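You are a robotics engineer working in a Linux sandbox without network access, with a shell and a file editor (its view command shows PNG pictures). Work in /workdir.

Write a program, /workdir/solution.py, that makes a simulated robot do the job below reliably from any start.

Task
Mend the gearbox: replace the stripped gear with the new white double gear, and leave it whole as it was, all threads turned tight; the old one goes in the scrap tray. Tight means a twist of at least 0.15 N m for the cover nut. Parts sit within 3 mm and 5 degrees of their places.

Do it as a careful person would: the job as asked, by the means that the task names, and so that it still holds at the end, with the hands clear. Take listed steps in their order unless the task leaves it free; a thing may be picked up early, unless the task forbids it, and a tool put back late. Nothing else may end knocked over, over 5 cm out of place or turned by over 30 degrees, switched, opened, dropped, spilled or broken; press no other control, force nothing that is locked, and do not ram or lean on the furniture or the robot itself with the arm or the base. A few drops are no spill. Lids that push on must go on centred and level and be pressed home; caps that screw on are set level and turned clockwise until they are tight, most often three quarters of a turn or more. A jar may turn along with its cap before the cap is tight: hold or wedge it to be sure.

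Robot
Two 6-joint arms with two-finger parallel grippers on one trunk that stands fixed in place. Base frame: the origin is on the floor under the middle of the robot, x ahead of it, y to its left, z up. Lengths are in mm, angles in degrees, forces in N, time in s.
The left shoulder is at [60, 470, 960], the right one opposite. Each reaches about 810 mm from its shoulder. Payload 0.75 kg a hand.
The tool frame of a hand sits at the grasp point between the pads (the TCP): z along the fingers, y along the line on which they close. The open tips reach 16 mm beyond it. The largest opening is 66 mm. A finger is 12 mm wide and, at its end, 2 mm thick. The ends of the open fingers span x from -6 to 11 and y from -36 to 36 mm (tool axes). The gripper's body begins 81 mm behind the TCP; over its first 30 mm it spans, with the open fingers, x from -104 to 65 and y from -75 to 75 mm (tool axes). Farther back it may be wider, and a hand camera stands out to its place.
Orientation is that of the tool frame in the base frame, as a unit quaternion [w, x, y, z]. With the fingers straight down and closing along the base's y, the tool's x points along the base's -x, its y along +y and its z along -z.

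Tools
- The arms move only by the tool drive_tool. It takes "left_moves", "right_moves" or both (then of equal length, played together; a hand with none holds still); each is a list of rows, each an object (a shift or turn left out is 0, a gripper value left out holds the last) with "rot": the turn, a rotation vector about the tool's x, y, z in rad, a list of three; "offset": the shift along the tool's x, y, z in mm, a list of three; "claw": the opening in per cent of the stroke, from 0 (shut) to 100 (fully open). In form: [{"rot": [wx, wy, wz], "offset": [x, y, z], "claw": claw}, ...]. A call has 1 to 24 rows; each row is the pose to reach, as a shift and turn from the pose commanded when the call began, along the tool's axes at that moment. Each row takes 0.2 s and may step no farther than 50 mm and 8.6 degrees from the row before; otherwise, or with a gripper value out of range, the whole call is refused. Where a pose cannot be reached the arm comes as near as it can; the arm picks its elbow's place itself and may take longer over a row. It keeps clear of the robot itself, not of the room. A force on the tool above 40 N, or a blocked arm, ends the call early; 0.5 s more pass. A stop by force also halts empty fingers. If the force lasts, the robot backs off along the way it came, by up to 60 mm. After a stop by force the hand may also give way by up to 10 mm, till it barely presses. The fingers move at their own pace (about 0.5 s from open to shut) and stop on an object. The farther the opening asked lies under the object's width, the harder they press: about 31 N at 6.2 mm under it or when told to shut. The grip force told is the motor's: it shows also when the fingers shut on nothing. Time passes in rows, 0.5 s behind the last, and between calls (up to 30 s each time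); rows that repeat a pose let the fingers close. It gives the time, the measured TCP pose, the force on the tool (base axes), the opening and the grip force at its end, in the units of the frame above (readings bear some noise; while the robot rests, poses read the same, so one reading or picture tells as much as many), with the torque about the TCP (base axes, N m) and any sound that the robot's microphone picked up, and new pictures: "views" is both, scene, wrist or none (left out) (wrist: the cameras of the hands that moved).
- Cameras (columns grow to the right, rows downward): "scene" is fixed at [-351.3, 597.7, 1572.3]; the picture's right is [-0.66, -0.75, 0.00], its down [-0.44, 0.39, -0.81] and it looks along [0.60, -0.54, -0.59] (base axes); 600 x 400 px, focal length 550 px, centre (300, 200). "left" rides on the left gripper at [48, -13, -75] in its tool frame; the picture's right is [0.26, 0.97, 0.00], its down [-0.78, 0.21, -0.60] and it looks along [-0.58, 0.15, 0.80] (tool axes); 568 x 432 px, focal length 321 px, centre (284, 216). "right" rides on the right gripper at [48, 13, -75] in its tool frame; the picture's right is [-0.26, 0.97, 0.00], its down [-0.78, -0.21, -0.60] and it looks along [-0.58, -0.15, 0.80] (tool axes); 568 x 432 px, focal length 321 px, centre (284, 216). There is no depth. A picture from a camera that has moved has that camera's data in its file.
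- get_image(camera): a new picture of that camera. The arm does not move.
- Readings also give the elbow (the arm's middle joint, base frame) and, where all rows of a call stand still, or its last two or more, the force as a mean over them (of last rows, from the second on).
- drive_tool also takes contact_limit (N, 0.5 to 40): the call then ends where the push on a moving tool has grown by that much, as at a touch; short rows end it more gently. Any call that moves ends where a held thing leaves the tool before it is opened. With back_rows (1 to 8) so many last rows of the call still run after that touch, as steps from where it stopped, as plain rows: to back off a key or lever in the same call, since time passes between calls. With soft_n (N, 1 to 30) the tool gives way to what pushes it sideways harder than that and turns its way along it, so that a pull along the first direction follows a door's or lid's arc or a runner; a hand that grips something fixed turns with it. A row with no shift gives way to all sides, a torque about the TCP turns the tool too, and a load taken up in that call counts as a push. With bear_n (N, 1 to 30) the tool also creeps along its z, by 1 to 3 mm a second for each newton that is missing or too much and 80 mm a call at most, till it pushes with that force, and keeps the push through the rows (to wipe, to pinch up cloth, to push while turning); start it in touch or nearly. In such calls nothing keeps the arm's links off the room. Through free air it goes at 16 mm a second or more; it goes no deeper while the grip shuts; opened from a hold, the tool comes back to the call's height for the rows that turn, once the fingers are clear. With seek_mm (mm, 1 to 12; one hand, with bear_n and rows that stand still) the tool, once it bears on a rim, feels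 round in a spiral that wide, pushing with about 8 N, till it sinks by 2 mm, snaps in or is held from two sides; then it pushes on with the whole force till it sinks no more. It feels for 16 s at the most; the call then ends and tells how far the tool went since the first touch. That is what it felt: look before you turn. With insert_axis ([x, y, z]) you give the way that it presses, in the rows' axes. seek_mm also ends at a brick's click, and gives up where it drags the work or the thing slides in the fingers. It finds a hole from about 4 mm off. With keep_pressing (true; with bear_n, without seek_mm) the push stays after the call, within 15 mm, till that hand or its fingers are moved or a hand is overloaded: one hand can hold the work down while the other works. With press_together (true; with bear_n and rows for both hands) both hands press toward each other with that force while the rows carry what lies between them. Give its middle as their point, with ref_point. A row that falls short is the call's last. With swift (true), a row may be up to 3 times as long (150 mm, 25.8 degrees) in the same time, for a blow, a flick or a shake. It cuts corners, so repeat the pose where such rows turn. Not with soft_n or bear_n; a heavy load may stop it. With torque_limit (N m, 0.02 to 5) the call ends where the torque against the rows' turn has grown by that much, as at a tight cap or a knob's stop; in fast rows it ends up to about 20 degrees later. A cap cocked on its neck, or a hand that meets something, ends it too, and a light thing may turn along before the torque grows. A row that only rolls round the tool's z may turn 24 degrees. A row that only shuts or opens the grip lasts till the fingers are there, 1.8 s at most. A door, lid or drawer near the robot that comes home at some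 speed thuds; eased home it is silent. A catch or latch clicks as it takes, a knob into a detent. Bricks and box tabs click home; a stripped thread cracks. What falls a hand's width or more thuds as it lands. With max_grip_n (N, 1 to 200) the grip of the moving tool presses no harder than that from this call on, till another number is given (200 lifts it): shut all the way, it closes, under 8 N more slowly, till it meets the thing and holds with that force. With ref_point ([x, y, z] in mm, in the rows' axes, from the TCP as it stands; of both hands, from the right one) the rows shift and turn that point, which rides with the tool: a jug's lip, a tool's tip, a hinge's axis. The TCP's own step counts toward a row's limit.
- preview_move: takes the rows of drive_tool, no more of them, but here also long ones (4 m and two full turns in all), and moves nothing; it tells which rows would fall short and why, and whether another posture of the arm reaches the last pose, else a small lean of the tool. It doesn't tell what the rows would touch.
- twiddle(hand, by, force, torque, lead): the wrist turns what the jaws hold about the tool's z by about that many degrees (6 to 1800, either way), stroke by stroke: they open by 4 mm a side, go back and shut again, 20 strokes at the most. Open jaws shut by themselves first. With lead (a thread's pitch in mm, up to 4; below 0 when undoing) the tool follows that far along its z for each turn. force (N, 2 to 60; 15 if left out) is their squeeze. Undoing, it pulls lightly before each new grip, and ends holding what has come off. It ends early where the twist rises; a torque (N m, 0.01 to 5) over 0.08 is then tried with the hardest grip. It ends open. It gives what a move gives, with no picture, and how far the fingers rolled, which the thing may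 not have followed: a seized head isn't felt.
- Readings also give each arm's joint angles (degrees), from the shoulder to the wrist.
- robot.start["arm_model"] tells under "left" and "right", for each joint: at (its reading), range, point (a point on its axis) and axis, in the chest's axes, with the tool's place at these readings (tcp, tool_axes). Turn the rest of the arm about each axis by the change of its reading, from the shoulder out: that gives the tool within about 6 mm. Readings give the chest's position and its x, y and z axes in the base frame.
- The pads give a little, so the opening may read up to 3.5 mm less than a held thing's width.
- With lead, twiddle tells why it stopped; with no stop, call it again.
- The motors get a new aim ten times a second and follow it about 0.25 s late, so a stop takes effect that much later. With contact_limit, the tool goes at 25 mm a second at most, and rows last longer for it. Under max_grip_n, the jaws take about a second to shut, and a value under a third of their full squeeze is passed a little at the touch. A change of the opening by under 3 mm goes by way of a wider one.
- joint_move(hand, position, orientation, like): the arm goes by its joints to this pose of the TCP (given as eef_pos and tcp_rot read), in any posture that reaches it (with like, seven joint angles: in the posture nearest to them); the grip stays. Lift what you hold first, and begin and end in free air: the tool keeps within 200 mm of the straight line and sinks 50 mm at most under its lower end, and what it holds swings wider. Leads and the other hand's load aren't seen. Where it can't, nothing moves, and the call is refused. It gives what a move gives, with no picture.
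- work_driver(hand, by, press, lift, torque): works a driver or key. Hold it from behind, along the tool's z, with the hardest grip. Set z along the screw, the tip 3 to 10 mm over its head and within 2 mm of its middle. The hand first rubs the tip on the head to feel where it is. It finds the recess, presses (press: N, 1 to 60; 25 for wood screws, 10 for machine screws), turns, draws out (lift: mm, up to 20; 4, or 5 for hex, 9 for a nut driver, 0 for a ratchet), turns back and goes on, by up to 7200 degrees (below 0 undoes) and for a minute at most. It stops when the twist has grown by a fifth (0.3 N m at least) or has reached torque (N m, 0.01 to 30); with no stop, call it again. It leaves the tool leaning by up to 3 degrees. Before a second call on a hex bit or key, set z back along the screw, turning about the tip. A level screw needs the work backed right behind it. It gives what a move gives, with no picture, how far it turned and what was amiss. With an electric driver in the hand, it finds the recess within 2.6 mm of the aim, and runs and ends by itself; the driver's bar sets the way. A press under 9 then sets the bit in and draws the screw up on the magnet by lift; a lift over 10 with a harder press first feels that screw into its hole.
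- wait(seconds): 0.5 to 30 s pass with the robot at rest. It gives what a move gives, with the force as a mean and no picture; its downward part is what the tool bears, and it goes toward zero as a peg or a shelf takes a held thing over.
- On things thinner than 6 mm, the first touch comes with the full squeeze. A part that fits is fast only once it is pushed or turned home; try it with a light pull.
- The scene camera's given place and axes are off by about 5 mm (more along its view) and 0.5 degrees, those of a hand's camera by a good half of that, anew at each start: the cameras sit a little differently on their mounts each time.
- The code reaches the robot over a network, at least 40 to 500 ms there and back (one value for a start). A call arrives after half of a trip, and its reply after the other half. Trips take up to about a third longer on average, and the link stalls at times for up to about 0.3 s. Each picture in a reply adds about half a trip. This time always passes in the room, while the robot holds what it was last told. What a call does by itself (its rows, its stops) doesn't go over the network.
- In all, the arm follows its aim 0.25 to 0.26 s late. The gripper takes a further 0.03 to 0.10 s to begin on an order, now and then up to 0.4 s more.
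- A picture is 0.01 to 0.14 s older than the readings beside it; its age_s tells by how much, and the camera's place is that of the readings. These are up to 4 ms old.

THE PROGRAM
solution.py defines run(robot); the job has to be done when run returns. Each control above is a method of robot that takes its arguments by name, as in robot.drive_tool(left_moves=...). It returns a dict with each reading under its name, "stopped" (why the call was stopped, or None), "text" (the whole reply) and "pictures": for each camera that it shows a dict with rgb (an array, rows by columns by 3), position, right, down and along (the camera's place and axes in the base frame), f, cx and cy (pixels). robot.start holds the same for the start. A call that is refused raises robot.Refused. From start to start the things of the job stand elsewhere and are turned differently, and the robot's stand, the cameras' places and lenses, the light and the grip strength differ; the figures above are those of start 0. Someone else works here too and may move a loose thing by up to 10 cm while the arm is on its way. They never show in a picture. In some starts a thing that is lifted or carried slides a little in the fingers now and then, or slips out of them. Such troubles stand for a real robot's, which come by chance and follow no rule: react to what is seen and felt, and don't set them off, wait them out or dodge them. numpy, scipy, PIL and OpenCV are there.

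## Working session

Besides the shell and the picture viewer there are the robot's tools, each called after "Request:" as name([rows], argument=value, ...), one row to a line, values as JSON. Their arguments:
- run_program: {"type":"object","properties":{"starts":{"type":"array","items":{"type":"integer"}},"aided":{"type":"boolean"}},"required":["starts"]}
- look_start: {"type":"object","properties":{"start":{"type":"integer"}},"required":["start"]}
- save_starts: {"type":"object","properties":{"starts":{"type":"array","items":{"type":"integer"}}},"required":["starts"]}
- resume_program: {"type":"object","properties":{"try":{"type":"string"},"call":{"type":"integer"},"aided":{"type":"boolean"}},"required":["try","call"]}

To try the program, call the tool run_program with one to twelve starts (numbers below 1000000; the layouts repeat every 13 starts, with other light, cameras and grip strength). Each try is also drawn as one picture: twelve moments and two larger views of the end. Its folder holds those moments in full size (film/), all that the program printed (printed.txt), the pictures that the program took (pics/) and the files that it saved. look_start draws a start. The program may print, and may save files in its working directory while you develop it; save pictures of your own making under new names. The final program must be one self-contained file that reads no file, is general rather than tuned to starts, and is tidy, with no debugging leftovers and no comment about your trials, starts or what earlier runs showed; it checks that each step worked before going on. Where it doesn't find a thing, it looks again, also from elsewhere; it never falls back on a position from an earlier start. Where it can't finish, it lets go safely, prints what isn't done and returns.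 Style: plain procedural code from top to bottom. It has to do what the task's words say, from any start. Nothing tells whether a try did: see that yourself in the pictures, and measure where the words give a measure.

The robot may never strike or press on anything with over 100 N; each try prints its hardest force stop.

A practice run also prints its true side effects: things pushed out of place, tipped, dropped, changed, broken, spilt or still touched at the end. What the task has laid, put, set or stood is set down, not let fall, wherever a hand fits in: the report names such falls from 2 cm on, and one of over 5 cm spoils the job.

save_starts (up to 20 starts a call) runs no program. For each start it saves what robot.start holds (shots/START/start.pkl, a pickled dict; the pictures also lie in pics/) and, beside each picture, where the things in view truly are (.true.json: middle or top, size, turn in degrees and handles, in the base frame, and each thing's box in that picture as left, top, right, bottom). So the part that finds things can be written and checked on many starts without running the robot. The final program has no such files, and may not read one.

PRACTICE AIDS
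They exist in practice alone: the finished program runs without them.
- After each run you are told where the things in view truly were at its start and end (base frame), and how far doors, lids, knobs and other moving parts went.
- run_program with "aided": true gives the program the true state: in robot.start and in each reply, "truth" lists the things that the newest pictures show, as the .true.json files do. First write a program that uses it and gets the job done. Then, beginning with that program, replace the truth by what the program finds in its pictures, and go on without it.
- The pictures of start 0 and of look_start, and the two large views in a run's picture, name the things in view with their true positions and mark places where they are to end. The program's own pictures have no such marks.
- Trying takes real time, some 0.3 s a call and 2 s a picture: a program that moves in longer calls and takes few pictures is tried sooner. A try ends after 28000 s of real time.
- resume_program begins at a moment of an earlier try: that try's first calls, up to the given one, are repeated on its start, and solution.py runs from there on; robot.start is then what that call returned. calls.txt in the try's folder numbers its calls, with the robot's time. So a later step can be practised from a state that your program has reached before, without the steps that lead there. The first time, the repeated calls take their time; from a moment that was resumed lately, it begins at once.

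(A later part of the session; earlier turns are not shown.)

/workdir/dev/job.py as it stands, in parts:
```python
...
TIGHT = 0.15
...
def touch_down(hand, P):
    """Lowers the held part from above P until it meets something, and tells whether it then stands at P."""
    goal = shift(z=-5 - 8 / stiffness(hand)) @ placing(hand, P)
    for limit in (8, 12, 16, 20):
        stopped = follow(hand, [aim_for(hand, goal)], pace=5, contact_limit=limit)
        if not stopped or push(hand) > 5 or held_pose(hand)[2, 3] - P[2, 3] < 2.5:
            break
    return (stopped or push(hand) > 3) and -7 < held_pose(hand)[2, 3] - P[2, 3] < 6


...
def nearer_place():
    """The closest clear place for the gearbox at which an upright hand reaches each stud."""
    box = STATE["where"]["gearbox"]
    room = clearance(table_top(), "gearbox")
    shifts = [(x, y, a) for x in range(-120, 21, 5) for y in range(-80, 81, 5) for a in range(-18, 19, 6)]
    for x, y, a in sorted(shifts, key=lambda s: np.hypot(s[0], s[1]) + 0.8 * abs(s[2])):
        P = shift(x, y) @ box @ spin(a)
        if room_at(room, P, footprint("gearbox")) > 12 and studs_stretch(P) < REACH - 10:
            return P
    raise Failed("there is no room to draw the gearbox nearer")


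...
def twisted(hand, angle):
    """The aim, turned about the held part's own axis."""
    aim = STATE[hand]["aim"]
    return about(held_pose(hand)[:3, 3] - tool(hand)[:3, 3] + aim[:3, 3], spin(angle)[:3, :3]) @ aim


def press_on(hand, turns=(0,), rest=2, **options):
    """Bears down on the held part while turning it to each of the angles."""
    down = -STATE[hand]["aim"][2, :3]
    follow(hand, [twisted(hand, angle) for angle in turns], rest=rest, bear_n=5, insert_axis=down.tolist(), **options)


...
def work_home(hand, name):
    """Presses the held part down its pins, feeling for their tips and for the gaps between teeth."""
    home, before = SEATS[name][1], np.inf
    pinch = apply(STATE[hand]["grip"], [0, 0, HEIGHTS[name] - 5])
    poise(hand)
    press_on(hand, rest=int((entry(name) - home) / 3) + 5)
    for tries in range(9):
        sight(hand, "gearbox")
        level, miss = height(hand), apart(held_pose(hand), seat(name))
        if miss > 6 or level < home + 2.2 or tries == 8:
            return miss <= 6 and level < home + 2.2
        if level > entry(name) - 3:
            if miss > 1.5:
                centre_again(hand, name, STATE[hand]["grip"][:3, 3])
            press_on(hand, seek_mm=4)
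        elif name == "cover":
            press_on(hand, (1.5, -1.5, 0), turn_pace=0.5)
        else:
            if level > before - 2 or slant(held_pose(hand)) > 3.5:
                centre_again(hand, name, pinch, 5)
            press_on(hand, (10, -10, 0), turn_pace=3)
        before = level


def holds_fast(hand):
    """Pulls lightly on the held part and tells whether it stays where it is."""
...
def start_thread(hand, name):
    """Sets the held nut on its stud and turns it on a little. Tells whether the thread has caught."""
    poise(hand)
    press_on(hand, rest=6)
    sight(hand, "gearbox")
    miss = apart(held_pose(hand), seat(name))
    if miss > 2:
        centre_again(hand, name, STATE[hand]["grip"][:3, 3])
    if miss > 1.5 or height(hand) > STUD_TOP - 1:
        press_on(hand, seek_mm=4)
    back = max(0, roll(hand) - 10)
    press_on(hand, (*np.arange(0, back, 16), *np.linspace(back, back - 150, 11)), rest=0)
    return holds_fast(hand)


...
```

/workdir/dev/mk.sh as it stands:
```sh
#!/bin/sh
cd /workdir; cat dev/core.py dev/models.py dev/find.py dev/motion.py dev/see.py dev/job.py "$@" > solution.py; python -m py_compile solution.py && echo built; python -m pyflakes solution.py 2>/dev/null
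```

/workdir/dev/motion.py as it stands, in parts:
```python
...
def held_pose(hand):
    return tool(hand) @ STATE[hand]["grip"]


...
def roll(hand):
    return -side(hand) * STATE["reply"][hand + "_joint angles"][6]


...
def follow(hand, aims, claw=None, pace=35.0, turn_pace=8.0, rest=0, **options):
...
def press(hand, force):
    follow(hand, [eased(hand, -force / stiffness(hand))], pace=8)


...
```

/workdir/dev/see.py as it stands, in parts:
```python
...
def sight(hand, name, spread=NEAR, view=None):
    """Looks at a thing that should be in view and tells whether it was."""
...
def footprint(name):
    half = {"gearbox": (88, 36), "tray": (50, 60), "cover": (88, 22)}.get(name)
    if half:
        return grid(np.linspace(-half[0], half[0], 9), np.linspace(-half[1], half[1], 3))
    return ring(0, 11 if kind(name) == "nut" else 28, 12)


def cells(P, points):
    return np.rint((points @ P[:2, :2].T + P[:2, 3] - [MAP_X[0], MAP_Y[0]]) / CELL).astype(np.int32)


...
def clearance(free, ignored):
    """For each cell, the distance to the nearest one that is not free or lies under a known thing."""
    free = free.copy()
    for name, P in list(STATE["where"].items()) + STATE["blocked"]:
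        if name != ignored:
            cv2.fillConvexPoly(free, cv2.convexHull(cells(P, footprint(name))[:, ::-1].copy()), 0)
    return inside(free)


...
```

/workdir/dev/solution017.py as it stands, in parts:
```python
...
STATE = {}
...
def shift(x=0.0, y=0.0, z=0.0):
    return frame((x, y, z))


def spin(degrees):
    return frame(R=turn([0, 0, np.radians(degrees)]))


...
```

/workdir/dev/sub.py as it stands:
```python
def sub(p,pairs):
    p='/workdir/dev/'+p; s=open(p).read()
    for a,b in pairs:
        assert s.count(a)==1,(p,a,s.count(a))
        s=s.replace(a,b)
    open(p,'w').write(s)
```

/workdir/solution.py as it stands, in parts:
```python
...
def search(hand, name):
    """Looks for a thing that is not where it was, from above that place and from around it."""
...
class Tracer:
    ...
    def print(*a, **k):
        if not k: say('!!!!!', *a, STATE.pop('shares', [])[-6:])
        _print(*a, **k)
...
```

```bash
cd /workdir && sed -n '314,360p;415,428p;502,590p' runs/027_start89/trace.txt | sed -e 's/  */ /g' -e 's/off \[[^]]*\]//' | grep -v 'nudge<\|relax<' | cut -c1-220
```

```text
===== refit cover
280 t=383 r travel<come_down [ 321.5 -316. 801.4]  F [1.8, 0.0, 3.0] -0.02 w 65.9 0.0 roll -37.6 
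 #281 cover [ 317. -320.1 719.9] -110.1 ['co 0.86'] T(309 -317 724 y-111 t0) 
282 t=385 r lower<come_down [ 318.2 -318.8 761.7]  F [0.1, -0.3, 2.4] 0.0 w 65.9 0.1 roll -36.2 
 #283 cover [ 316.9 -320.1 719.8] -110.1 ['co 0.88'] T(309 -317 724 y-111 t0) 
284 t=386 r lower<come_down [ 315.3 -318.7 740.6]  F [-1.2, -0.1, 2.6] 0.02 w 65.9 0.1 roll -36.2 
 #286 cover [ 317.1 -320.1 719.9] -110.0 ['co 0.88'] T(309 -317 724 y-111 t0) 
 settled True [3.4 1.4 0.6] -> [ 0.5 -0. 0.5] slant 0.6 swing 0.2
288 t=389 r sink<pick_up [ 317.3 -318.2 737.6]  F [-0.4, -1.3, 8.7] 0.09 w 65.9 0.1 roll -36.0 
290 t=391 r set_claw<shut_on [ 317.3 -318.2 737.9]  F [-0.2, 0.3, 0.0] 0.03 w 42.9 27.9 roll -35.9 
291 t=392 r lift<pick_up [ 322. -315.1 773.7]  F [0.7, 1.3, -4.2] 0.0 w 42.9 27.6 roll -36.0 
!!!!! Once more: the cover slipped out of the hand ['co 0.88']
----- recover cover [ 330.7 -285.8 720. ]
294 t=396 r lift<recover [ 329.1 -285.6 948.9]  F [-0.1, 0.8, -3.2] 0.0 w 0.0 22.7 roll -31.0 
295 t=398 r travel<view_from_above [ 297. -311.5 926.8]  F [0.8, 0.0, 2.3] 0.06 w 65.9 0.2 roll 1.0 
 #296 cover [ 327.7 -318.1 719.7] -109.2 ['co 0.31', 'co 0.31'] T(319 -315 724 y-110 t0) 
 fitted ['blue gear', 'white gear'] {'left nut': 6.0, 'right nut': 6.0} None
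 truth frame 380 -112 769 y-122 t0; inion 403 -74 772 y-102 t0; gear 383 -106 783 y5 t0; gear 363 -139 789 y-179 t0; cover 319 -315 724 y-110 t0; r nut 464 -233 727 y-168 t0; r nut 420 -267 727 y-171 t0; gear 592 77 741 
297 t=401 r travel<come_down [ 329.3 -313.2 796.7]  F [1.0, 0.8, 2.4] -0.04 w 65.9 0.0 roll -38.2 
 #298 cover [ 326.5 -318.5 720. ] -109.0 ['co 0.84'] T(319 -315 724 y-110 t0) 
299 t=402 r lower<come_down [ 329.7 -314.6 762.5]  F [1.7, 1.7, 1.9] -0.05 w 65.9 0.0 roll -38.6 
 #300 cover [ 326.7 -318.3 719.8] -109.0 ['co 0.86'] T(319 -315 724 y-110 t0) 
301 t=403 r lower<come_down [ 326.6 -317.3 740.3]  F [-1.7, -1.3, 2.5] -0.03 w 65.9 0.0 roll -37.6 
 #303 cover [ 326.9 -318.7 719.8] -109.0 ['co 0.88'] T(319 -315 724 y-110 t0) 
304 t=405 r sink<pick_up [ 325.7 -317.5 737.2]  F [-1.0, -1.1, 12.7] -0.02 w 65.9 0.0 roll -37.8 
306 t=407 r set_claw<shut_on [ 326. -317.6 737.4]  F [0.8, 0.5, 0.4] 0.0 w 42.9 27.9 roll -37.7 
307 t=409 r lift<pick_up [ 330.4 -314.8 773.1]  F [3.1, 2.3, -5.2] 0.04 w 42.9 27.7 roll -37.9 
!!!!! Once more: the cover slipped out of the hand ['co 0.89']
----- recover cover [ 365.5 -182.2 720. ]
310 t=414 r lift<recover [ 363.8 -186.2 957.7]  F [0.4, 0.3, -3.1] 0.0 w 0.0 21.8 roll -18.0 
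311 t=415 r travel<view_from_above [ 332.1 -216.8 935.7]  F [0.5, 1.1, 1.6] 0.04 w 65.6 0.1 roll 1.6 
 #312 cover [ 457.8 -267.3 725. ] -94.8 ['co 0.22', 'co 0.40'] T(448 -266 729 y-97 t176) 
 fitted ['blue gear', 'white gear'] {'left nut': 6.0, 'right nut': 6.0} None
 truth frame 380 -112 769 y-122 t0; inion 403 -74 772 y-98 t0; gear 383 -106 783 y5 t0; gear 363 -139 789 y-179 t0; cover 448 -266 729 y-97 t176; r nut 484 -248 731 y-30 t90; r nut 401 -278 727 y-157 t0; gear 592 77 741 
313 t=418 r travel<come_down [ 461.8 -240.9 802.6]  F [0.0, 1.4, 2.3] -0.04 w 65.6 0.1 roll -54.2 
 #314 cover [ 456. -271. 723.5] -95.5 ['co 0.75'] T(448 -266 729 y-97 t176) 
315 t=420 r lower<come_down [ 459.6 -245.9 766.8]  F [1.5, 1.5, 1.6] 0.02 w 65.6 0.1 roll -53.8 
 #316 cover [ 456.1 -272.1 724. ] -95.3 ['co 0.68'] T(448 -266 729 y-97 t176) 
317 t=421 r lower<come_down [ 465.8 -247.9 757.2]  F [1.7, -1.9, 16.3] -0.15 w 65.9 0.9 roll -53.6 
 #319 cover [ 456.2 -272.2 724.1] -95.3 ['co 0.67'] T(448 -266 729 y-97 t176) 
320 t=422 r lower<settle [ 466. -247.9 756.9]  F [3.3, 0.0, 14.1] -0.07 w 65.9 1.5 roll -53.9 
374 t=468 r lower<settle [ 466.4 -248.5 755.3]  F [0.0, -2.5, 15.0] -0.08 w 65.9 1.3 roll -53.7 
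376 t=469 r lower<settle [ 465.9 -248.3 755.5]  F [0.5, -1.1, 14.1] 0.0 w 65.9 1.4 roll -53.8 
378 t=471 r lower<settle [ 465.8 -248.1 755.5]  F [-1.0, -2.5, 14.2] -0.08 w 65.9 1.1 roll -54.0 
380 t=473 r lower<settle [ 465.7 -248.9 755.2]  F [-0.5, -1.8, 13.2] 0.0 w 65.9 1.6 roll -54.1 
 settled False [ -6.6 -1.1 -10.6] -> [ -6.9 -1.2 -10. ] slant 1.6 swing 0.2
!!!!! Once more: the right hand does not settle at the cover []
382 t=475 r travel<come_down [ 457.5 -252.8 799.8]  F [0.7, 0.7, 1.4] -0.01 w 65.6 0.1 roll -54.4 
 #383 cover [ 455.6 -271.9 723.9] -95.3 ['co 0.74'] T(448 -266 729 y-97 t176) 
384 t=477 r lower<come_down [ 455.5 -250.2 765.8]  F [-2.7, -1.3, 2.5] 0.0 w 65.6 0.0 roll -53.9 
454 t=537 r travel<come_down [ 459.7 -246.9 799.1]  F [1.1, 0.6, 2.2] 0.02 w 65.6 0.0 roll -54.7 
 #455 cover [ 455.2 -271.4 723.8] -95.2 ['co 0.74'] T(448 -266 729 y-97 t176) 
456 t=538 r lower<come_down [ 458. -247.8 766.5]  F [1.2, 1.1, 2.1] -0.01 w 65.6 0.0 roll -54.3 
 #457 cover [ 455.5 -272.3 724.2] -95.0 ['co 0.68'] T(448 -266 729 y-97 t176) 
458 t=539 r lower<come_down [ 455.6 -249.4 747. ]  F [-5.7, -3.7, 7.7] -0.01 w 65.3 0.2 roll -54.0 
 #460 cover [ 456.3 -272.4 723.6] -94.5 ['co 0.28', 'co 0.46'] T(448 -266 729 y-97 t176) 
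461 t=541 r sink<pick_up [ 457.4 -249.6 746.8]  F [-2.7, -1.6, 10.6] -0.07 w 65.3 0.0 roll -53.8 
463 t=544 r set_claw<shut_on [ 458.7 -249.3 746.9]  F [0.5, 0.7, 0.8] 0.0 w 42.9 27.8 roll -53.8 
464 t=545 r lift<pick_up [ 458.5 -249.6 778.2]  F [-1.6, -1.1, -4.5] 0.04 w 42.9 28.0 roll -53.9 
466 t=548 r travel<come_down [ 398. -103.8 887.1]  F [1.1, 2.3, 2.1] 0.03 w 42.9 28.0 roll -12.5 
 #467 gearbox [ 387.4 -115.4 765.1] -120.6 ['co 0.88', 'ge 0.84'] T(380 -112 769 y-122 t0) grip [21.8 -0.2 21.6] rel [ 5.8 2.8 63.4] tilt [ 0.8 -0.6] yaw -0.2 H(379 -117 869 y-122 t179)
468 t=549 r lower<come_down [398.6 -98. 863.3]  F [0.7, 0.0, 2.3] 0.03 w 42.9 27.7 roll -12.5 
 #469 gearbox [ 387.9 -115.5 764.8] -120.6 ['co 0.89', 'ge 0.83'] T(380 -112 769 y-122 t0) grip [21.2 -0.4 22.1] rel [-0. -0.3 39.3] tilt [ 0.5 -0.4] yaw -0.3 H(379 -111 845 y-122 t179)
470 t=550 r lower<come_down [397.9 -96.4 845.9]  F [-0.3, 1.4, 1.5] 0.02 w 42.9 28.0 roll -13.6 
 #472 gearbox [ 387.8 -115.5 765.4] -120.5 ['co 0.87', 'ge 0.71'] T(380 -112 769 y-122 t0) grip [21.4 -0.6 22.4] rel [ 0.1 -3. 18.5] tilt [0.1 0.6] yaw 0.5 H(377 -110 826 y-121 t180)
474 t=554 r lift<lower [398.2 -98.5 868.6]  F [-0.1, -0.1, -4.4] 0.0 w 42.9 28.0 roll -13.0 
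475 t=555 r lower<settle [397.2 -97.8 845.2]  F [-1.3, 0.3, 0.6] 0.06 w 42.9 27.9 roll -13.9 
 settled True [ 2.9 -1.4 2.3] -> [-0.9 0.1 2.2] slant 0.2 swing -0.1
479 t=559 r poise<work_home [400.6 -98.7 842.1]  F [-2.0, -3.5, 0.5] -0.01 w 42.9 27.3 roll -13.8 
480 t=562 r press_on<work_home [400.4 -98.1 827.3]  F [-2.4, -1.5, 7.0] -0.07 w 42.9 27.8 roll -13.5 
 #481 gearbox [ 388.4 -116.1 765. ] -121.0 ['co 0.71', 'ge 0.75'] T(380 -112 769 y-122 t0) grip [21.3 -1.2 23. ] rel [-1. 1.2 2.2] tilt [ 0.3 -1.8] yaw 1.0 H(381 -111 811 y-122 t177)
483 t=564 r set_claw<let_go [400.2 -97. 826.3]  F [5.2, 5.3, -2.2] -0.01 w 65.9 0.1 roll -13.8 
484 t=565 r lift<let_go [400.6 -97.4 866.4]  F [-0.1, -0.9, -3.5] 0.0 w 65.9 0.1 roll -13.4 
 #485 gearbox [ 388.7 -114.8 764.3] -120.6 ['ge 0.77'] T(380 -112 769 y-122 t0) 
 truth frame 380 -112 769 y-122 t0; inion 403 -74 772 y-98 t0; gear 383 -106 783 y5 t0; gear 363 -139 789 y-179 t0; cover 380 -112 806 y-122 t180; r nut 491 -237 727 y20 t180; r nut 401 -278 727 y-157 t0; gear 592 77 741
===== refit right nut
486 t=568 r travel<come_down [ 435.1 -265.1 796.1]  F [0.9, 1.8, 2.7] 0.0 w 32.7 0.0 roll 1.2 
 #487 right nut [ 498.5 -239.8 717.2] -0.0 ['ri 0.00', 'ri 0.82'] T(491 -237 727 y20 t180) 
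!!!!! Once more: the right nut is not where it was []
488 t=571 r travel<come_down [ 500.1 -240.6 792.5]  F [1.9, 0.7, 2.1] 0.0 w 32.7 0.1 roll 1.4 
 #489 right nut [ 499.3 -241.2 716.7] -0.0 ['ri 0.69'] T(491 -237 727 y20 t180) 
490 t=572 r lower<come_down [ 501. -240.6 757.7]  F [-0.9, -0.9, 2.3] 0.0 w 32.7 0.1 roll 1.7 
 #491 right nut [ 499.1 -241.7 716.4] -0.0 ['ri 0.66'] T(491 -237 727 y20 t180) 
492 t=573 r lower<come_down [ 500. -240.5 737. ]  F [-5.3, -3.1, 6.8] 0.02 w 32.7 0.1 roll 1.4 
 #494 right nut [ 499.1 -241.6 716.6] -0.0 ['ri 0.00', 'ri 0.00'] T(491 -237 727 y20 t180) 
495 t=575 r set_claw<shut_on [ 501.6 -239.8 737.5]  F [-3.3, -1.4, -0.2] 0.03 w 20.8 27.8 roll 1.5 
496 t=577 r lift<pick_up [ 504.1 -237.9 770.8]  F [-1.4, 0.8, -3.7] 0.01 w 20.8 28.6 roll 1.4 
498 t=580 r travel<come_down [ 352.1 -183.5 886.8]  F [0.6, 0.3, 3.1] 0.04 w 20.8 27.9 roll 60.8 
 #499 gearbox [ 386.9 -116.2 765. ] -120.6 ['ri 0.71', 'ge 0.82'] T(380 -112 769 y-122 t0) grip [ 2.9 -0.2 20.7] rel [ 0.5 1.5 56.6] tilt [0.5 0.3] H(341 -178 877 y-23 t179)
500 t=581 r lower<come_down [ 351.7 -181. 860.4]  F [1.0, 1.0, 2.4] 0.01 w 20.8 28.0 roll 60.9 
 #501 gearbox [ 386.9 -115.6 764.9] -120.5 ['ri 0.72', 'ge 0.86'] T(380 -112 769 y-122 t0) grip [ 2.8 -0.2 20.8] rel [-0.8 -0. 30.3] tilt [ 0.1 -0.2] H(341 -176 850 y-23 t179)
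502 t=582 r lower<come_down [ 351.5 -180.4 842.4]  F [0.7, 1.0, 2.8] 0.01 w 20.8 27.9 roll 60.3 
 #504 gearbox [ 386.7 -115.6 765.5] -120.5 ['ri 0.70', 'ge 0.87'] T(380 -112 769 y-122 t0) grip [ 2.8 -0.2 20.8] rel [-0.8 -0.7 10. ] tilt [ 0.1 -0.2] H(340 -175 831 y-23 t179)
505 t=584 r lift<lower [ 349.6 -182.1 868.6]  F [0.2, -0.3, -4.6] -0.02 w 20.8 28.3 roll 60.3 
506 t=586 r lower<settle [ 351.3 -181.6 842.7]  F [1.3, 0.7, 2.4] 0.04 w 20.8 27.6 roll 60.3 
508 t=588 r lift<lower [ 349.4 -183.1 869.8]  F [0.0, -0.2, -4.1] 0.03 w 20.8 27.7 roll 60.3 
509 t=589 r lower<settle [ 351. -181.8 844.6]  F [0.7, 0.3, 2.5] -0.01 w 20.8 28.2 roll 60.3 
 settled True [ 0.2 -1.1 3. ] -> [-0.4 0.6 -0.2] slant 0.3 swing 0.1
511 t=591 r poise<start_thread [ 350.9 -183.2 842.7]  F [-2.4, -1.5, 1.3] 0.01 w 20.8 27.8 roll 60.6 
512 t=593 r press_on<start_thread [ 351.2 -182. 829. ]  F [-0.1, 1.3, 2.4] 0.0 w 20.8 27.9 roll 60.6 
 #513 gearbox [ 386.7 -115.5 765.7] -120.5 ['ri 0.72', 'ge 0.83'] T(380 -112 769 y-122 t0) grip [ 2.8 -0.2 20.8] rel [ 0.4 0.2 -1.9] tilt [-0. -0.7] H(340 -177 819 y-23 t179)
514 t=598 r press_on<start_thread [ 349.3 -184.3 826.9]  F [2.9, 2.8, 6.5] 0.09 w 20.8 27.9 roll 118.9 
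515 t=600 r press_on<start_thread [ 346.8 -184.5 826.9]  F [1.1, 1.3, 8.4] 0.04 w 20.8 28.5 roll 156.5 
516 t=601 r holds_fast<start_thread [ 346.8 -184.2 829.2]  F [3.2, 2.9, -4.4] -0.04 w 20.8 27.9 roll 157.4 
517 t=602 r holds_fast<start_thread [ 346.9 -184.5 832.2]  F [1.9, 2.7, -3.8] 0.03 w 20.8 27.6 roll 157.4 
518 t=602 r holds_fast<start_thread [ 346.6 -184. 835. ]  F [3.0, 3.7, -2.4] 0.01 w 20.8 27.7 roll 157.3 
519 t=604 r lift<put_on [ 347. -183.5 873.3]  F [-0.1, -0.2, -4.0] -0.02 w 20.8 27.8 roll 157.4 
 #520 gearbox [ 384.6 -116.7 763.6] -120.8 ['ri 0.76', 'ge 0.75'] T(380 -112 769 y-122 t0) grip [ 2.7 -0.3 21. ] rel [-3.7 0.7 44.5] tilt [-2. 3.6] H(341 -176 864 y-123 t175)
521 t=610 r travel<park [ 435.3 -266.9 783.2]  F [0.8, 1.6, 2.4] 0.03 w 20.8 27.9 roll 1.1 
523 t=613 r touch_down<park [ 433.4 -268.1 736.9]  F [-0.9, -0.9, 7.3] -0.04 w 20.8 28.3 roll 1.3 stopped in row 11 (right hand): the force on the tool changed by as much as was asked; the commanded pose now lies on the 
525 t=615 r set_claw<let_go [ 433.3 -267.6 737.1]  F [2.1, 0.9, 1.5] -0.04 w 32.7 0.1 roll 1.3 
526 t=617 r lift<let_go [ 430.1 -269.3 762.1]  F [2.3, 2.2, -3.9] -0.01 w 32.7 0.0 roll 1.3 
 #527 right nut [ 409.9 -283.2 720.2] 0.0 ['ri 0.01', 'ri 0.00'] T(401 -278 727 y-157 t0) 
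!!!!! Once more: the right nut did not go on []
528 t=620 r travel<come_down [ 409.8 -281.1 782.8]  F [2.2, 0.2, 2.2] -0.03 w 32.7 0.1 roll 2.5 
 #529 right nut [ 409.7 -282.5 719.2] -0.0 ['ri 0.68'] T(401 -278 727 y-157 t0) 
530 t=621 r lower<come_down [ 411.9 -280.1 759.2]  F [1.5, 1.1, 2.0] -0.02 w 32.7 0.1 roll 2.4 
 #531 right nut [ 409.8 -282.5 719.8] -0.0 ['ri 0.67'] T(401 -278 727 y-157 t0) 
532 t=622 r lower<come_down [ 410.7 -281.6 738.7]  F [-2.8, -1.0, 3.2] -0.05 w 32.7 0.0 roll 2.3 
 #534 right nut [ 409.9 -282.8 719. ] -0.0 ['ri 0.00', 'ri 0.00'] T(401 -278 727 y-157 t0) 
535 t=624 r set_claw<shut_on [ 412.8 -281.1 738.2]  F [2.2, 1.9, -0.3] 0.05 w 20.8 28.0 roll 2.0 
536 t=625 r lift<pick_up [ 416. -279.9 773.4]  F [0.3, 0.2, -4.0] 0.04 w 20.8 27.7 roll 1.9 
538 t=628 r travel<come_down [ 350.4 -184.8 883.3]  F [0.8, 0.1, 3.1] 0.0 w 20.8 28.3 roll 60.7 
 #539 gearbox [ 386.9 -115.8 764.8] -120.6 ['ri 0.82', 'ge 0.81'] T(380 -112 769 y-122 t0) grip [ 3.3 -0.3 18.8] rel [ 3. 0.7 55.2] tilt [0.5 0.5] H(401 -278 727 y-157 t0)
540 t=630 r lower<come_down [ 351. -182.7 856.2]  F [-1.2, -1.7, 1.3] 0.05 w 20.8 27.9 roll 61.0 
```

```bash
cd /workdir && python - <<'E'
import re,glob
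for f in sorted(glob.glob('/workdir/runs/020*/trace.txt')):
    L=open(f).read().split('\n')
    for i,l in enumerate(L):
        if 'press<start_thread' in l:
            j=next((k for k in range(i+1,min(i+4,len(L))) if ' start_thread<put_on' in L[k] or 'centre_again' in L[k]),None)
            if j is None or 'centre_again' in L[j]: continue
            g=lambda m:re.search(r'\[ *\S+ +\S+ +(\S+) *\] off \[.* (\S+?) *\] F \[.*, (\S+)\] (\S+) w (\S+) (\S+) roll (\S+)',m)
            a,b=g(l),g(L[j])
            nxt=next((m for m in L[j+1:] if '!!!!!' in m or '=====' in m),'')
            print(f.split('/')[-2][9:],'z',a[1],b[1],'F',a[3],b[3],'G',a[6],'turn %.0f'%(float(b[7])-float(a[7])),nxt[:70])
E
awk '/^def put_on/,/^def remove/' runs/018_start45/solution.py; awk '/^def work_home/,/^def best_swing|^def put_on/' runs/018_start45/solution.py | head -50
```

```text
49 z 833. 832.2 F 9.2 5.5 G 32.3 turn 136 ===== refit left nut
49 z 834.4 833.7 F 4.2 13.2 G 32.1 turn 148 ===== slide_back
51 z 831.8 830.6 F 7.3 12.8 G 21.9 turn 103 ===== refit left nut
51 z 838.1 836.6 F 9.3 11.2 G 22.1 turn 147 !!!!! Once more: the left nut did not go on []
51 z 835.9 830.3 F 12.9 8.7 G 21.9 turn 142 ===== slide_back
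57 z 834.8 834.5 F 16.8 7.4 G 24.9 turn 90 ===== refit left nut
57 z 834.3 833.2 F 3.4 12.5 G 25.0 turn 150 !!!!! Once more: the left arm could not go on: stopped in row 5 (left 
57 z 841.5 840.6 F 5.7 2.9 G 24.8 turn 149 !!!!! Once more: the left nut slipped out of the hand []
59 z 836.9 836.3 F 13.2 13.8 G 32.9 turn 86 ===== refit left nut
59 z 837.3 836.9 F 0.2 10.1 G 33.2 turn 89 ===== slide_back
60 z 833.5 832.3 F 5.6 3.8 G 33.0 turn 137 ===== refit left nut
60 z 836.7 833.4 F 13.5 13.0 G 32.8 turn 144 !!!!! Once more: the left arm could not go on: stopped in row 6 (left 
61 z 834.7 831. F 14.3 10.1 G 31.2 turn 151 !!!!! Once more: the left arm could not go on: stopped in row 22 (left
62 z 833.1 832.2 F 1.5 6.6 G 32.9 turn 135 ===== refit left nut
62 z 836.8 835.1 F 2.8 2.4 G 32.8 turn 150 !!!!! Once more: the left nut did not go on []
62 z 834. 833.3 F 4.3 10.6 G 32.8 turn 149 ===== slide_back
63 z 835. 834.5 F 10.2 12.3 G 33.1 turn 86 ===== refit left nut
63 z 833.5 832.7 F 4.4 12.8 G 32.7 turn 89 ===== slide_back
64 z 833.7 832.9 F 11.0 3.2 G 27.9 turn 105 ===== refit left nut
64 z 835. 829. F 9.3 10.0 G 28.1 turn 146 !!!!! Once more: the left arm could not go on: stopped in row 21 (left
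65 z 836.7 835.8 F 12.3 7.4 G 30.3 turn 87 ===== refit left nut
65 z 835.5 832.4 F 9.3 5.4 G 30.6 turn 153 ===== slide_back
66 z 835.5 833.9 F 14.4 14.1 G 33.0 turn 118 ===== refit left nut
66 z 832.9 831.4 F 3.0 11.9 G 33.4 turn 145 !!!!! Once more: the left arm could not go on: stopped in row 5 (left 
def put_on(name):
    hand = fetch(name, lambda: hover(name))
    swing = best_swing(hand, name)
    come_down(hand, "gearbox", lambda: placing(hand, hover(name), swing), (0.8, 2.5, 0.4 if name == "cover" else 10),
              back=(42, 18))
    if not work_home(hand, name):
        lift(hand, entry(name) - height(hand) + 25)
        check(hand, "gearbox")
        park(hand)
        raise Failed(f"the {name} did not go on")
    if kind(name) == "nut":
        STATE["slack"][name] = THREAD
    STATE["fitted"].add(name)
    let_go(hand, name)
    check(hand, "gearbox")


def remove(name):
def work_home(hand, name):
    """Presses the held part down its pins, feeling for their tips and for the gaps between teeth."""
    home, before = SEATS[name][1] + THREAD * (kind(name) == "nut"), np.inf
    pinch = apply(STATE[hand]["grip"], [0, 0, HEIGHTS[kind(name)] - 5])
    follow(hand, [eased(hand, 0)])
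    press_on(hand, rest=int((entry(name) - home) / 3) + 5)
    for tries in range(9):
        sight(hand, "gearbox")
        level, miss = height(hand), apart(held_pose(hand), seat(name))
        if level < home + 2.2 and miss < (2.2 + 0.8 * tries if kind(name) == "nut" else 6):
            return True
        if miss > 6 or tries == 8:
            return False
        if level > entry(name) - 3 or kind(name) == "nut":
            if miss > 2:
                centre_again(hand, name, STATE[hand]["grip"][:3, 3])
            press_on(hand, seek_mm=4)
        elif name == "cover":
            press_on(hand, (1.5, -1.5, 0), turn_pace=0.5)
        else:
            if level > before - 2 or slant(held_pose(hand)) > 3.5:
                centre_again(hand, name, pinch, 5)
            press_on(hand, (10, -10, 0), turn_pace=3)
        before = level


def best_swing(hand, name):
```

```bash
cd /workdir && f(){ grep -B$3 -A1 "$2" runs/027_start$1/trace.txt | head -$(($3+2)) | sed -e 's/  */ /g' -e 's/; the commanded pose.*//' | cut -c1-215; echo; }; f 85 '!!!!!' 5; f 86 'force on the tool passed' 5; f 88 '!!!!!' 34 | grep -v 'nudge<'
```

```text
171 t=282 r touch_down<park [ 482.4 -449.1 756.8] off [0. 0. 0.] F [-0.4, 0.0, 4.1] 0.01 w 16.8 32.1 roll 3.0 stopped in row 8 (right hand): the force on the tool changed by as much as was asked
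172 t=284 r touch_down<park [ 483.8 -449.2 757.2] off [0. 0. 0.] F [-2.1, 0.4, 4.9] -0.02 w 16.8 32.3 roll 3.0 stopped in row 4 (right hand): the force on the tool changed by as much as was asked
173 t=285 r touch_down<park [ 484. -449.2 757.2] off [0. 0. 0.] F [-2.1, -0.2, 4.6] -0.02 w 16.8 31.8 roll 3.0 stopped in row 5 (right hand): the force on the tool changed by as much as was asked
174 t=287 r touch_down<park [ 484.1 -449.2 757.1] off [0. 0. 0.] F [-1.6, 1.1, 6.7] -0.01 w 16.8 32.3 roll 3.3 stopped in row 5 (right hand): the force on the tool changed by as much as was asked
175 t=289 r lift<park [ 484.5 -448.8 792.6] off [ -7.8 -0.2 -12.6] F [-1.1, 0.1, -4.1] 0.02 w 16.8 31.7 roll 3.4 
!!!!! Once more: the blue gear does not come to stand on the table ['bl 0.82']
176 t=291 r travel<park [ 486.3 -450. 786.7] off [2.3 0.5 6.5] F [1.5, 0.2, 1.4] -0.05 w 16.8 31.8 roll 3.2 

442 t=656 l lower<settle [401.9 37.4 844.4] off [ 2.2 -0.1 4.3] F [-0.3, 1.5, 1.9] -0.02 w 20.3 33.1 roll -57.2 
443 t=657 l relax<settle [401.5 37.9 843.3] off [ 0.1 2.4 -9.2] F [-2.4, 3.0, -0.5] -0.02 w 20.3 33.6 roll -57.2 
444 t=658 l nudge<settle [402. 36.5 844.4] off [ 0.4 1.8 -8.1] F [3.8, -4.5, 1.2] -0.02 w 20.3 32.6 roll -57.2 
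 settled True [ 1.5 -3.4 5. ] -> [-0.3 0.6 -0.2] slant 0.3 swing 0.1
445 t=660 l poise<start_thread [401.4 37. 842. ] off [1.5 0.3 1.9] F [-5.3, 7.5, 0.1] -0.02 w 20.3 32.9 roll -57.1 
446 t=661 l press_on<start_thread [402.6 37.2 835.8] off [0. 0. 0.] F [0.4, 0.2, -0.8] 0.01 w 20.3 33.6 roll -57.0 stopped in row 5 (left hand): the force on the tool passed its limit at 40 N (the readings are from 
 #447 gearbox [419.4 -37. 767.8] -74.2 ['le 0.84', 'ge 0.76'] T(417 -37 769 y-78 t0) grip [ 4.5 0.2 19. ] rel [-0.9 -0.1 4.5] tilt [ 0.1 -0.1] H(401 37 823 y-13 t0)

 #303 gearbox [427.5 1.3 764.1] -60.9 ['co 0.78', 'ge 0.76'] T(426 -8 769 y-59 t0) grip [ 3.2 -0.1 17.8] rel [ 3.4 1.5 57.5] tilt [ 0. -0.5] yaw -0.4 H(430 -11 862 y-59 t0)
304 t=451 r lower<come_down [427.1 2.3 853.4] off [-1. -2.7 2.8] F [4.5, 4.9, 0.9] -0.01 w 42.5 32.7 roll -68.2 
 #305 gearbox [426.8 1.4 764.1] -60.9 ['co 0.81', 'ge 0.78'] T(426 -8 769 y-59 t0) grip [ 3.2 -0.1 17.7] rel [ 1.6 0.9 34.9] tilt [-0.1 -0.2] yaw -0.1 H(428 -9 839 y-59 t0)
306 t=452 r lower<come_down [425.7 3.1 837.3] off [-0.8 -2.8 0.7] F [4.1, 5.5, 0.5] -0.01 w 42.5 33.3 roll -68.6 
307 t=453 r relax<come_down [425.3 5.2 843.6] off [-2.8 -2.7 -6.5] F [1.0, -0.2, -1.7] -0.03 w 42.5 32.9 roll -68.7 
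 #308 gearbox [426.9 1.3 764.6] -60.9 ['co 0.85', 'ge 0.77'] T(426 -8 769 y-59 t0) grip [ 3. -0.2 17.9] rel [-2.2 0.9 24.4] tilt [0.4 0.2] yaw 0.6 H(427 -6 830 y-58 t1)
309 t=455 r sink<settle [423.5 3. 834. ] off [-3.5 -3.4 -6.2] F [5.1, 6.3, -0.9] -0.01 w 42.5 32.9 roll -68.7 
310 t=456 r relax<sink [423.2 2.7 834.5] off [ -5.3 -5.7 -19.1] F [-0.3, -0.9, -3.5] -0.02 w 42.5 33.2 roll -68.7 
311 t=457 r lift<lower [426.8 7.6 880.9] off [ -3.3 -2.9 -17.3] F [-1.8, -1.9, -3.8] 0.03 w 42.5 32.7 roll -68.3 
312 t=459 r lower<settle [425.9 5.7 855.7] off [-0.7 -0. 9.4] F [1.6, 1.8, 1.5] 0.02 w 42.5 32.7 roll -68.3 
313 t=460 r relax<settle [425.4 5.5 854. ] off [-2.6 -2.1 -5.9] F [2.4, 2.7, -1.1] 0.0 w 42.5 32.5 roll -68.3 
314 t=461 r lower<settle [423.3 4.4 838.3] off [-3.1 1.5 7.5] F [-2.5, -3.9, 0.7] 0.04 w 42.5 32.4 roll -68.1 
315 t=462 r relax<settle [423.7 4.3 836.5] off [-4.3 -0.8 -7.8] F [4.7, 7.2, -0.7] 0.02 w 42.5 33.0 roll -68.1 
316 t=463 r lift<lower [425.7 5.7 869.6] off [ -3.9 -1.5 -15. ] F [-2.8, -3.8, -4.0] -0.04 w 42.5 32.8 roll -68.1 
317 t=465 r lower<settle [424.3 3.1 839.2] off [-4.5 1.6 6.5] F [2.6, 3.6, 1.2] 0.01 w 42.5 33.0 roll -68.2 
318 t=466 r relax<settle [427.1 5.3 850.6] off [-3.3 1.7 4.5] F [-9.0, -10.1, -0.2] -0.06 w 42.5 32.7 roll -68.3 
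319 t=466 r lower<settle [427.2 3. 838.8] off [-3. 1.7 5.2] F [-8.5, -11.0, -1.6] -0.01 w 42.5 32.8 roll -68.3 
320 t=467 r relax<settle [427. 2.2 836.6] off [ -4.9 -1.2 -10.5] F [5.2, 6.9, -1.2] 0.01 w 42.5 33.3 roll -68.3 
321 t=469 r lift<lower [428.7 1.6 866.9] off [ -4.7 -3.8 -20. ] F [-0.3, -0.5, -4.1] 0.01 w 42.5 32.8 roll -68.5 
322 t=470 r lower<settle [425.5 -2.1 835. ] off [-3.3 -3.4 0. ] F [6.5, 9.2, 5.9] -0.09 w 42.5 33.2 roll -68.1 
323 t=471 r relax<settle [425.6 -1.9 839.8] off [-4.7 -5.2 -8.6] F [-3.8, -4.8, -2.8] -0.01 w 42.5 32.8 roll -68.3 
 settled True [ 0.4 -2.3 -3.4] -> [ 0.1 0. -0.7] slant 1.0 swing 0.5
325 t=473 r poise<work_home [427.3 5.4 844.6] off [-2.2 -1.5 3.7] F [-7.0, -9.3, -0.9] 0.0 w 42.5 32.4 roll -68.4 
326 t=476 r press_on<work_home [429.2 7.4 835.4] off [-0.3 0.5 4.5] F [0.9, 0.5, 8.5] 0.02 w 42.5 33.0 roll -68.4 
 #327 gearbox [426.6 1.4 764.4] -61.0 ['co 0.86', 'ge 0.76'] T(426 -8 769 y-59 t0) grip [ 3.4 -0.1 17.7] rel [-2.1 5.9 16.6] tilt [ 1.3 -0.3] yaw -0.6 H(430 -4 822 y-59 t2)
328 t=479 r lift<put_on [427.9 6.7 861.5] off [ -5.5 -5.2 -29.1] F [0.5, 0.2, -4.2] 0.0 w 42.5 33.6 roll -68.5 
 #329 gearbox [426.9 1.1 764.8] -61.0 ['co 0.83', 'ge 0.77'] T(426 -8 769 y-59 t0) grip [ 3.2 -0.2 17.9] rel [-2.7 4.4 42.2] tilt [ 1.9 -0.1] yaw -0.2 H(429 -4 848 y-59 t2)
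330 t=484 r travel<park [ 425.6 -273.5 776.5] off [1.1 2.2 3.5] F [0.7, 1.6, 1.5] 0.02 w 42.5 33.3 roll -2.0 
332 t=487 r touch_down<park [ 421.2 -279.4 737.1] off [0. 0. 0.] F [-2.2, -1.3, 0.9] -0.03 w 42.5 33.1 roll -0.3 stopped in row 10 (right hand): the force on the tool changed by as much as was asked
333 t=488 r relax<let_go [ 420.5 -278.9 737.3] off [-3.4 -0.9 -5.5] F [3.1, 0.0, -2.0] 0.02 w 42.5 32.6 roll -0.1 
334 t=489 r set_claw<let_go [ 419.1 -279.2 737.1] off [-4.8 -1.2 -5.7] F [-0.3, -1.1, -2.1] -0.02 w 65.5 0.0 roll 0.1 
335 t=491 r lift<let_go [ 422.5 -276.5 779.5] off [-6.4 -1.2 -9.5] F [1.1, 1.0, -4.2] -0.04 w 65.5 0.0 roll -0.3 
 #336 cover [ 419.2 -280.3 719. ] -152.7 ['co 0.72', 'co 0.85'] T(416 -285 724 y-151 t0) 
!!!!! Once more: the cover did not go on []
337 t=493 r travel<come_down [ 417.8 -281.2 799.6] off [1.1 2. 7.2] F [1.0, 1.0, 1.3] -0.01 w 65.5 0.1 roll 0.6 
```

```bash
cd /workdir && f(){ grep -B$3 -A1 "$2" runs/027_start$1/trace.txt | head -$(($3+2)) | sed -e 's/  */ /g' -e 's/; the commanded pose.*//' | cut -c1-215; echo; }; f 79 '!!!!!' 62 | grep -v 'nudge<\|centre_again<\|poise<centre'
```

```text
 #212 gearbox [334. 23.1 765.9] -70.3 ['wh 0.79', 'ge 0.78'] T(335 26 769 y-70 t0) grip [ 3. -0. 41.4] rel [-1.1 0.8 61.5] tilt [ 0.3 -0.2] H(335 33 844 y-53 t0)
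213 t=316 r lower<come_down [335.1 30.2 858.5] off [0.1 1.1 2.8] F [2.3, 5.0, 2.3] -0.01 w 16.9 33.1 roll 40.9 
214 t=316 r relax<come_down [335.3 30.2 856.1] off [ -0.8 -0.9 -12.4] F [2.9, 6.0, 1.5] -0.05 w 16.9 33.1 roll 40.9 
 #215 gearbox [333.7 23. 766. ] -70.3 ['wh 0.79', 'ge 0.77'] T(335 26 769 y-70 t0) grip [ 3. -0. 41.3] rel [-0.4 1.4 48.1] tilt [0.2 0.2] H(335 32 831 y-53 t0)
 settled True [-1.1 -0.7 -2.2] -> [ 0.5 0. -1.3] slant 0.8 swing -0.2
219 t=321 r poise<work_home [334.6 30.7 855.3] off [2.3 0.1 2.9] F [0.0, 0.4, 1.5] 0.03 w 16.9 33.1 roll 40.6 
220 t=325 r press_on<work_home [336.6 31.1 848.9] off [4.3 0.5 6.9] F [4.3, 6.6, 10.5] 0.02 w 16.9 32.7 roll 40.6 
 #221 gearbox [334. 22.9 766.2] -70.3 ['wh 0.81', 'ge 0.77'] T(335 26 769 y-70 t0) grip [ 5.3 -0.2 40.4] rel [-1.5 0.2 41.6] tilt [-4.2 0.7] H(335 33 824 y-53 t5)
226 t=333 r press_on<work_home [336.7 30. 840.4] off [0. 0. 0.] F [-1.1, -2.1, -0.1] -0.02 w 16.9 32.7 roll 40.6 stopped in row 3 (right hand): it sank and bears again, or is held from two sides ['the right tool wen
 #227 gearbox [333.6 22.8 766. ] -70.4 ['wh 0.80', 'ge 0.77'] T(335 26 769 y-70 t0) grip [ 6.7 -0.3 40.4] rel [-0.2 -0.9 33.3] tilt [-6.6 0.6] H(335 32 816 y-54 t7)
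232 t=342 r press_on<work_home [338.4 31.8 847.7] off [3.3 0.9 6.9] F [-5.2, -8.6, 2.3] -0.01 w 16.9 33.5 roll 35.8 
 #233 gearbox [333.7 23. 765.7] -70.3 ['wh 0.78', 'ge 0.78'] T(335 26 769 y-70 t0) grip [ 7.8 -0.1 39.7] rel [-1.4 0.6 41.5] tilt [-8.5 1.1] H(337 34 824 y-49 t9)
234 t=346 r press_on<work_home [339.2 31.2 841.8] off [0. 0. 0.] F [0.0, 0.9, 0.0] 0.0 w 16.9 32.8 roll 35.5 stopped in row 3 (right hand): it sank and bears again, or is held from two sides ['the right tool went si
 #235 gearbox [333.8 22.9 765.9] -70.4 ['wh 0.75', 'ge 0.79'] T(335 26 769 y-70 t0) grip [ 9.8 -0.3 39.1] rel [-0.3 -0.9 36. ] tilt [-12.5 0.4] H(337 33 819 y-49 t13)
240 t=354 r press_on<work_home [338.2 31.2 846.9] off [3.6 0.4 6.9] F [-0.5, -2.3, 2.2] -0.01 w 16.9 33.6 roll 30.6 
 #241 gearbox [333.6 23.2 766.1] -70.3 ['wh 0.76', 'ge 0.79'] T(335 26 769 y-70 t0) grip [ 9.3 -0.2 38.9] rel [-0.2 -1.3 41.1] tilt [-11.5 0.3] H(336 33 824 y-46 t12)
242 t=360 r press_on<work_home [338.7 31.7 840.7] off [0. 0. 0.] F [-0.8, -1.4, 1.6] 0.04 w 16.9 33.2 roll 29.8 stopped in row 3 (right hand): it sank and bears again, or is held from two sides ['the right tool went
 #243 gearbox [333.7 23.3 766.1] -70.3 ['wh 0.78', 'ge 0.78'] T(335 26 769 y-70 t0) grip [ 9.5 -0.2 38.9] rel [ 0. -1.2 34.9] tilt [-12.3 -0.3] H(336 33 818 y-45 t12)
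248 t=369 r press_on<work_home [337.6 31.4 840.2] off [ 3. -0. 6.9] F [1.3, 0.6, 8.4] 0.0 w 16.9 33.0 roll 25.0 
 #249 gearbox [333.7 23.2 765.9] -70.3 ['wh 0.81', 'ge 0.78'] T(335 26 769 y-70 t0) grip [ 8.2 -0.2 38.8] rel [ 0. -1.4 34.8] tilt [-9.4 -0.1] H(336 32 817 y-43 t9)
254 t=377 r press_on<work_home [336.3 30.9 837.7] off [ 4.5 -0.7 6.8] F [-6.3, -12.6, 5.7] 0.02 w 16.8 33.5 roll 19.7 
 #255 gearbox [333.7 23.6 766.2] -70.4 ['wh 0.82', 'ge 0.80'] T(335 26 769 y-70 t0) grip [ 6.5 -0.2 38.8] rel [ 0.4 -1.4 32.1] tilt [-6.1 0.4] H(335 32 815 y-39 t6)
260 t=386 r press_on<work_home [334.4 30.2 820.4] off [ 4. -2.5 6.8] F [-1.9, -6.7, 6.1] 0.02 w 16.7 33.2 roll 14.2 
 #261 gearbox [333.4 23.3 766.3] -70.4 ['wh 0.83', 'ge 0.80'] T(335 26 769 y-70 t0) grip [ 4.1 -0.6 38.5] rel [ 0.1 -1.1 15. ] tilt [-1.6 1.5] H(334 31 797 y-36 t2)
262 t=389 r lift<put_on [332.8 32.5 869.9] off [ -1.3 -6.8 -27.9] F [-1.5, -1.8, -4.0] 0.02 w 16.6 32.8 roll 14.6 
 #263 gearbox [333.5 23.9 766.5] -70.3 ['wh 0.82', 'ge 0.76'] T(335 26 769 y-70 t0) grip [ 4. -0.5 38.6] rel [-2.7 -1.6 64.1] tilt [-0.8 2.5] H(332 34 848 y-36 t3)
264 t=393 r travel<park [ 377.6 -347. 789.7] off [ 4.2 3. -1.2] F [1.4, 0.2, 1.1] 0.02 w 16.6 33.4 roll -4.9 
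266 t=396 r touch_down<park [ 373.4 -347.7 761.9] off [0. 0. 0.] F [0.5, 0.9, 1.6] 0.01 w 16.7 32.9 roll -4.4 stopped in row 8 (right hand): the force on the tool changed by as much as was asked
267 t=397 r touch_down<park [ 370.3 -349.7 761.9] off [0. 0. 0.] F [-2.4, -2.1, 1.9] 0.04 w 16.6 32.7 roll -1.5 stopped in row 3 (right hand): the force on the tool changed by as much as was asked
268 t=399 r touch_down<park [ 370. -349.5 761.8] off [0. 0. 0.] F [-2.1, 0.2, 1.3] 0.02 w 16.6 33.0 roll -1.6 stopped in row 2 (right hand): the force on the tool changed by as much as was asked
269 t=400 r touch_down<park [ 371.4 -349.1 761.7] off [0. 0. 0.] F [-0.6, 0.4, 2.3] 0.01 w 16.6 33.2 roll -1.7 stopped in row 2 (right hand): the force on the tool changed by as much as was asked
270 t=401 r relax<let_go [ 369.8 -349.5 762. ] off [-6.3 -2.2 -8.4] F [-0.4, -0.1, -5.2] 0.02 w 16.6 32.9 roll -1.9 
271 t=402 r set_claw<let_go [ 370.2 -349.3 762.5] off [-5.9 -2. -7.9] F [2.9, 1.5, -3.6] -0.02 w 32.6 0.0 roll -2.1 
272 t=404 r lift<let_go [ 374. -348. 804.9] off [ -7.2 -2.5 -10.5] F [-1.1, -1.3, -5.2] -0.05 w 32.6 0.0 roll -1.5 
 #273 white gear [ 366.4 -350.8 724.6] 15.0 ['wh 0.82', 'wh 0.83'] T(372 -351 737 y-61 t0) 
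!!!!! Once more: the white gear did not go on []
274 t=405 r travel<come_down [ 365.1 -350.3 827.5] off [2.2 3.2 5.5] F [1.3, 0.3, 2.2] 0.01 w 32.6 0.0 roll 0.3 
```

```bash
cd /workdir/dev && python - <<'E'
from sub import sub
sub('job.py',[('''    back = max(0, roll(hand) - 10)
    press_on(hand, (*np.arange(0, back, 16), *np.linspace(back, back - 150, 11)), rest=0)
    return holds_fast(hand)''','''    press(hand, 4)
    if roll(hand) > 10:
        follow(hand, [twisted(hand, angle) for angle in np.linspace(0, roll(hand) - 10, 5)[1:]])
    follow(hand, [twisted(hand, -angle) for angle in range(15, 151, 15)], torque_limit=TIGHT)
    return holds_fast(hand)'''),
('''held_pose(hand)[2, 3] - P[2, 3] < 6''','''held_pose(hand)[2, 3] - P[2, 3] < 9'''),
('''    for tries in range(9):
        sight(hand, "gearbox")''','''    for tries_left in range(11, -1, -1):
        sight(hand, "gearbox")'''),
('''level < home + 2.2 or tries == 8:''','''level < home + 2.2 or not tries_left:'''),
('''    """The closest clear place for the gearbox at which an upright hand reaches each stud."""
    box = STATE["where"]["gearbox"]
''','''    """The clear place closest to the gearbox's own at which an upright hand reaches each stud."""
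'''),
('''        P = shift(x, y) @ box @ spin(a)''','''        P = shift(x, y) @ STATE["home"] @ spin(a)'''),
('''def press_on(hand, turns=(0,), rest=2, **options):''','''def press_on(hand, turns=(0,), rest=2, **options):''')])
sub('see.py',[('''    for name, P in list(STATE["where"].items()) + STATE["blocked"]:
        if name != ignored:
            cv2.fillConvexPoly(free, cv2.convexHull(cells(P, footprint(name))[:, ::-1].copy()), 0)
''','''    for name, P in [item for item in STATE["where"].items() if item[0] != ignored] + STATE["blocked"]:
        cv2.fillConvexPoly(free, cv2.convexHull(cells(P, footprint(name))[:, ::-1].copy()), 0)
''')])
E
grep -n "home" job.py see.py | grep STATE; ./mk.sh /workdir/dev/trace.py
```

```text
job.py:233:        P = shift(x, y) @ STATE["home"] @ spin(a)
job.py:267:        off = inv(STATE["home"]) @ STATE["where"]["gearbox"]
job.py:270:        slide_gearbox(lambda: STATE["home"])
see.py:121:        STATE["home"] = upright(STATE["where"][name] @ inv(known) @ STATE["home"], PLATE)
see.py:177:            STATE["home"] = STATE["where"]["gearbox"]
built
```

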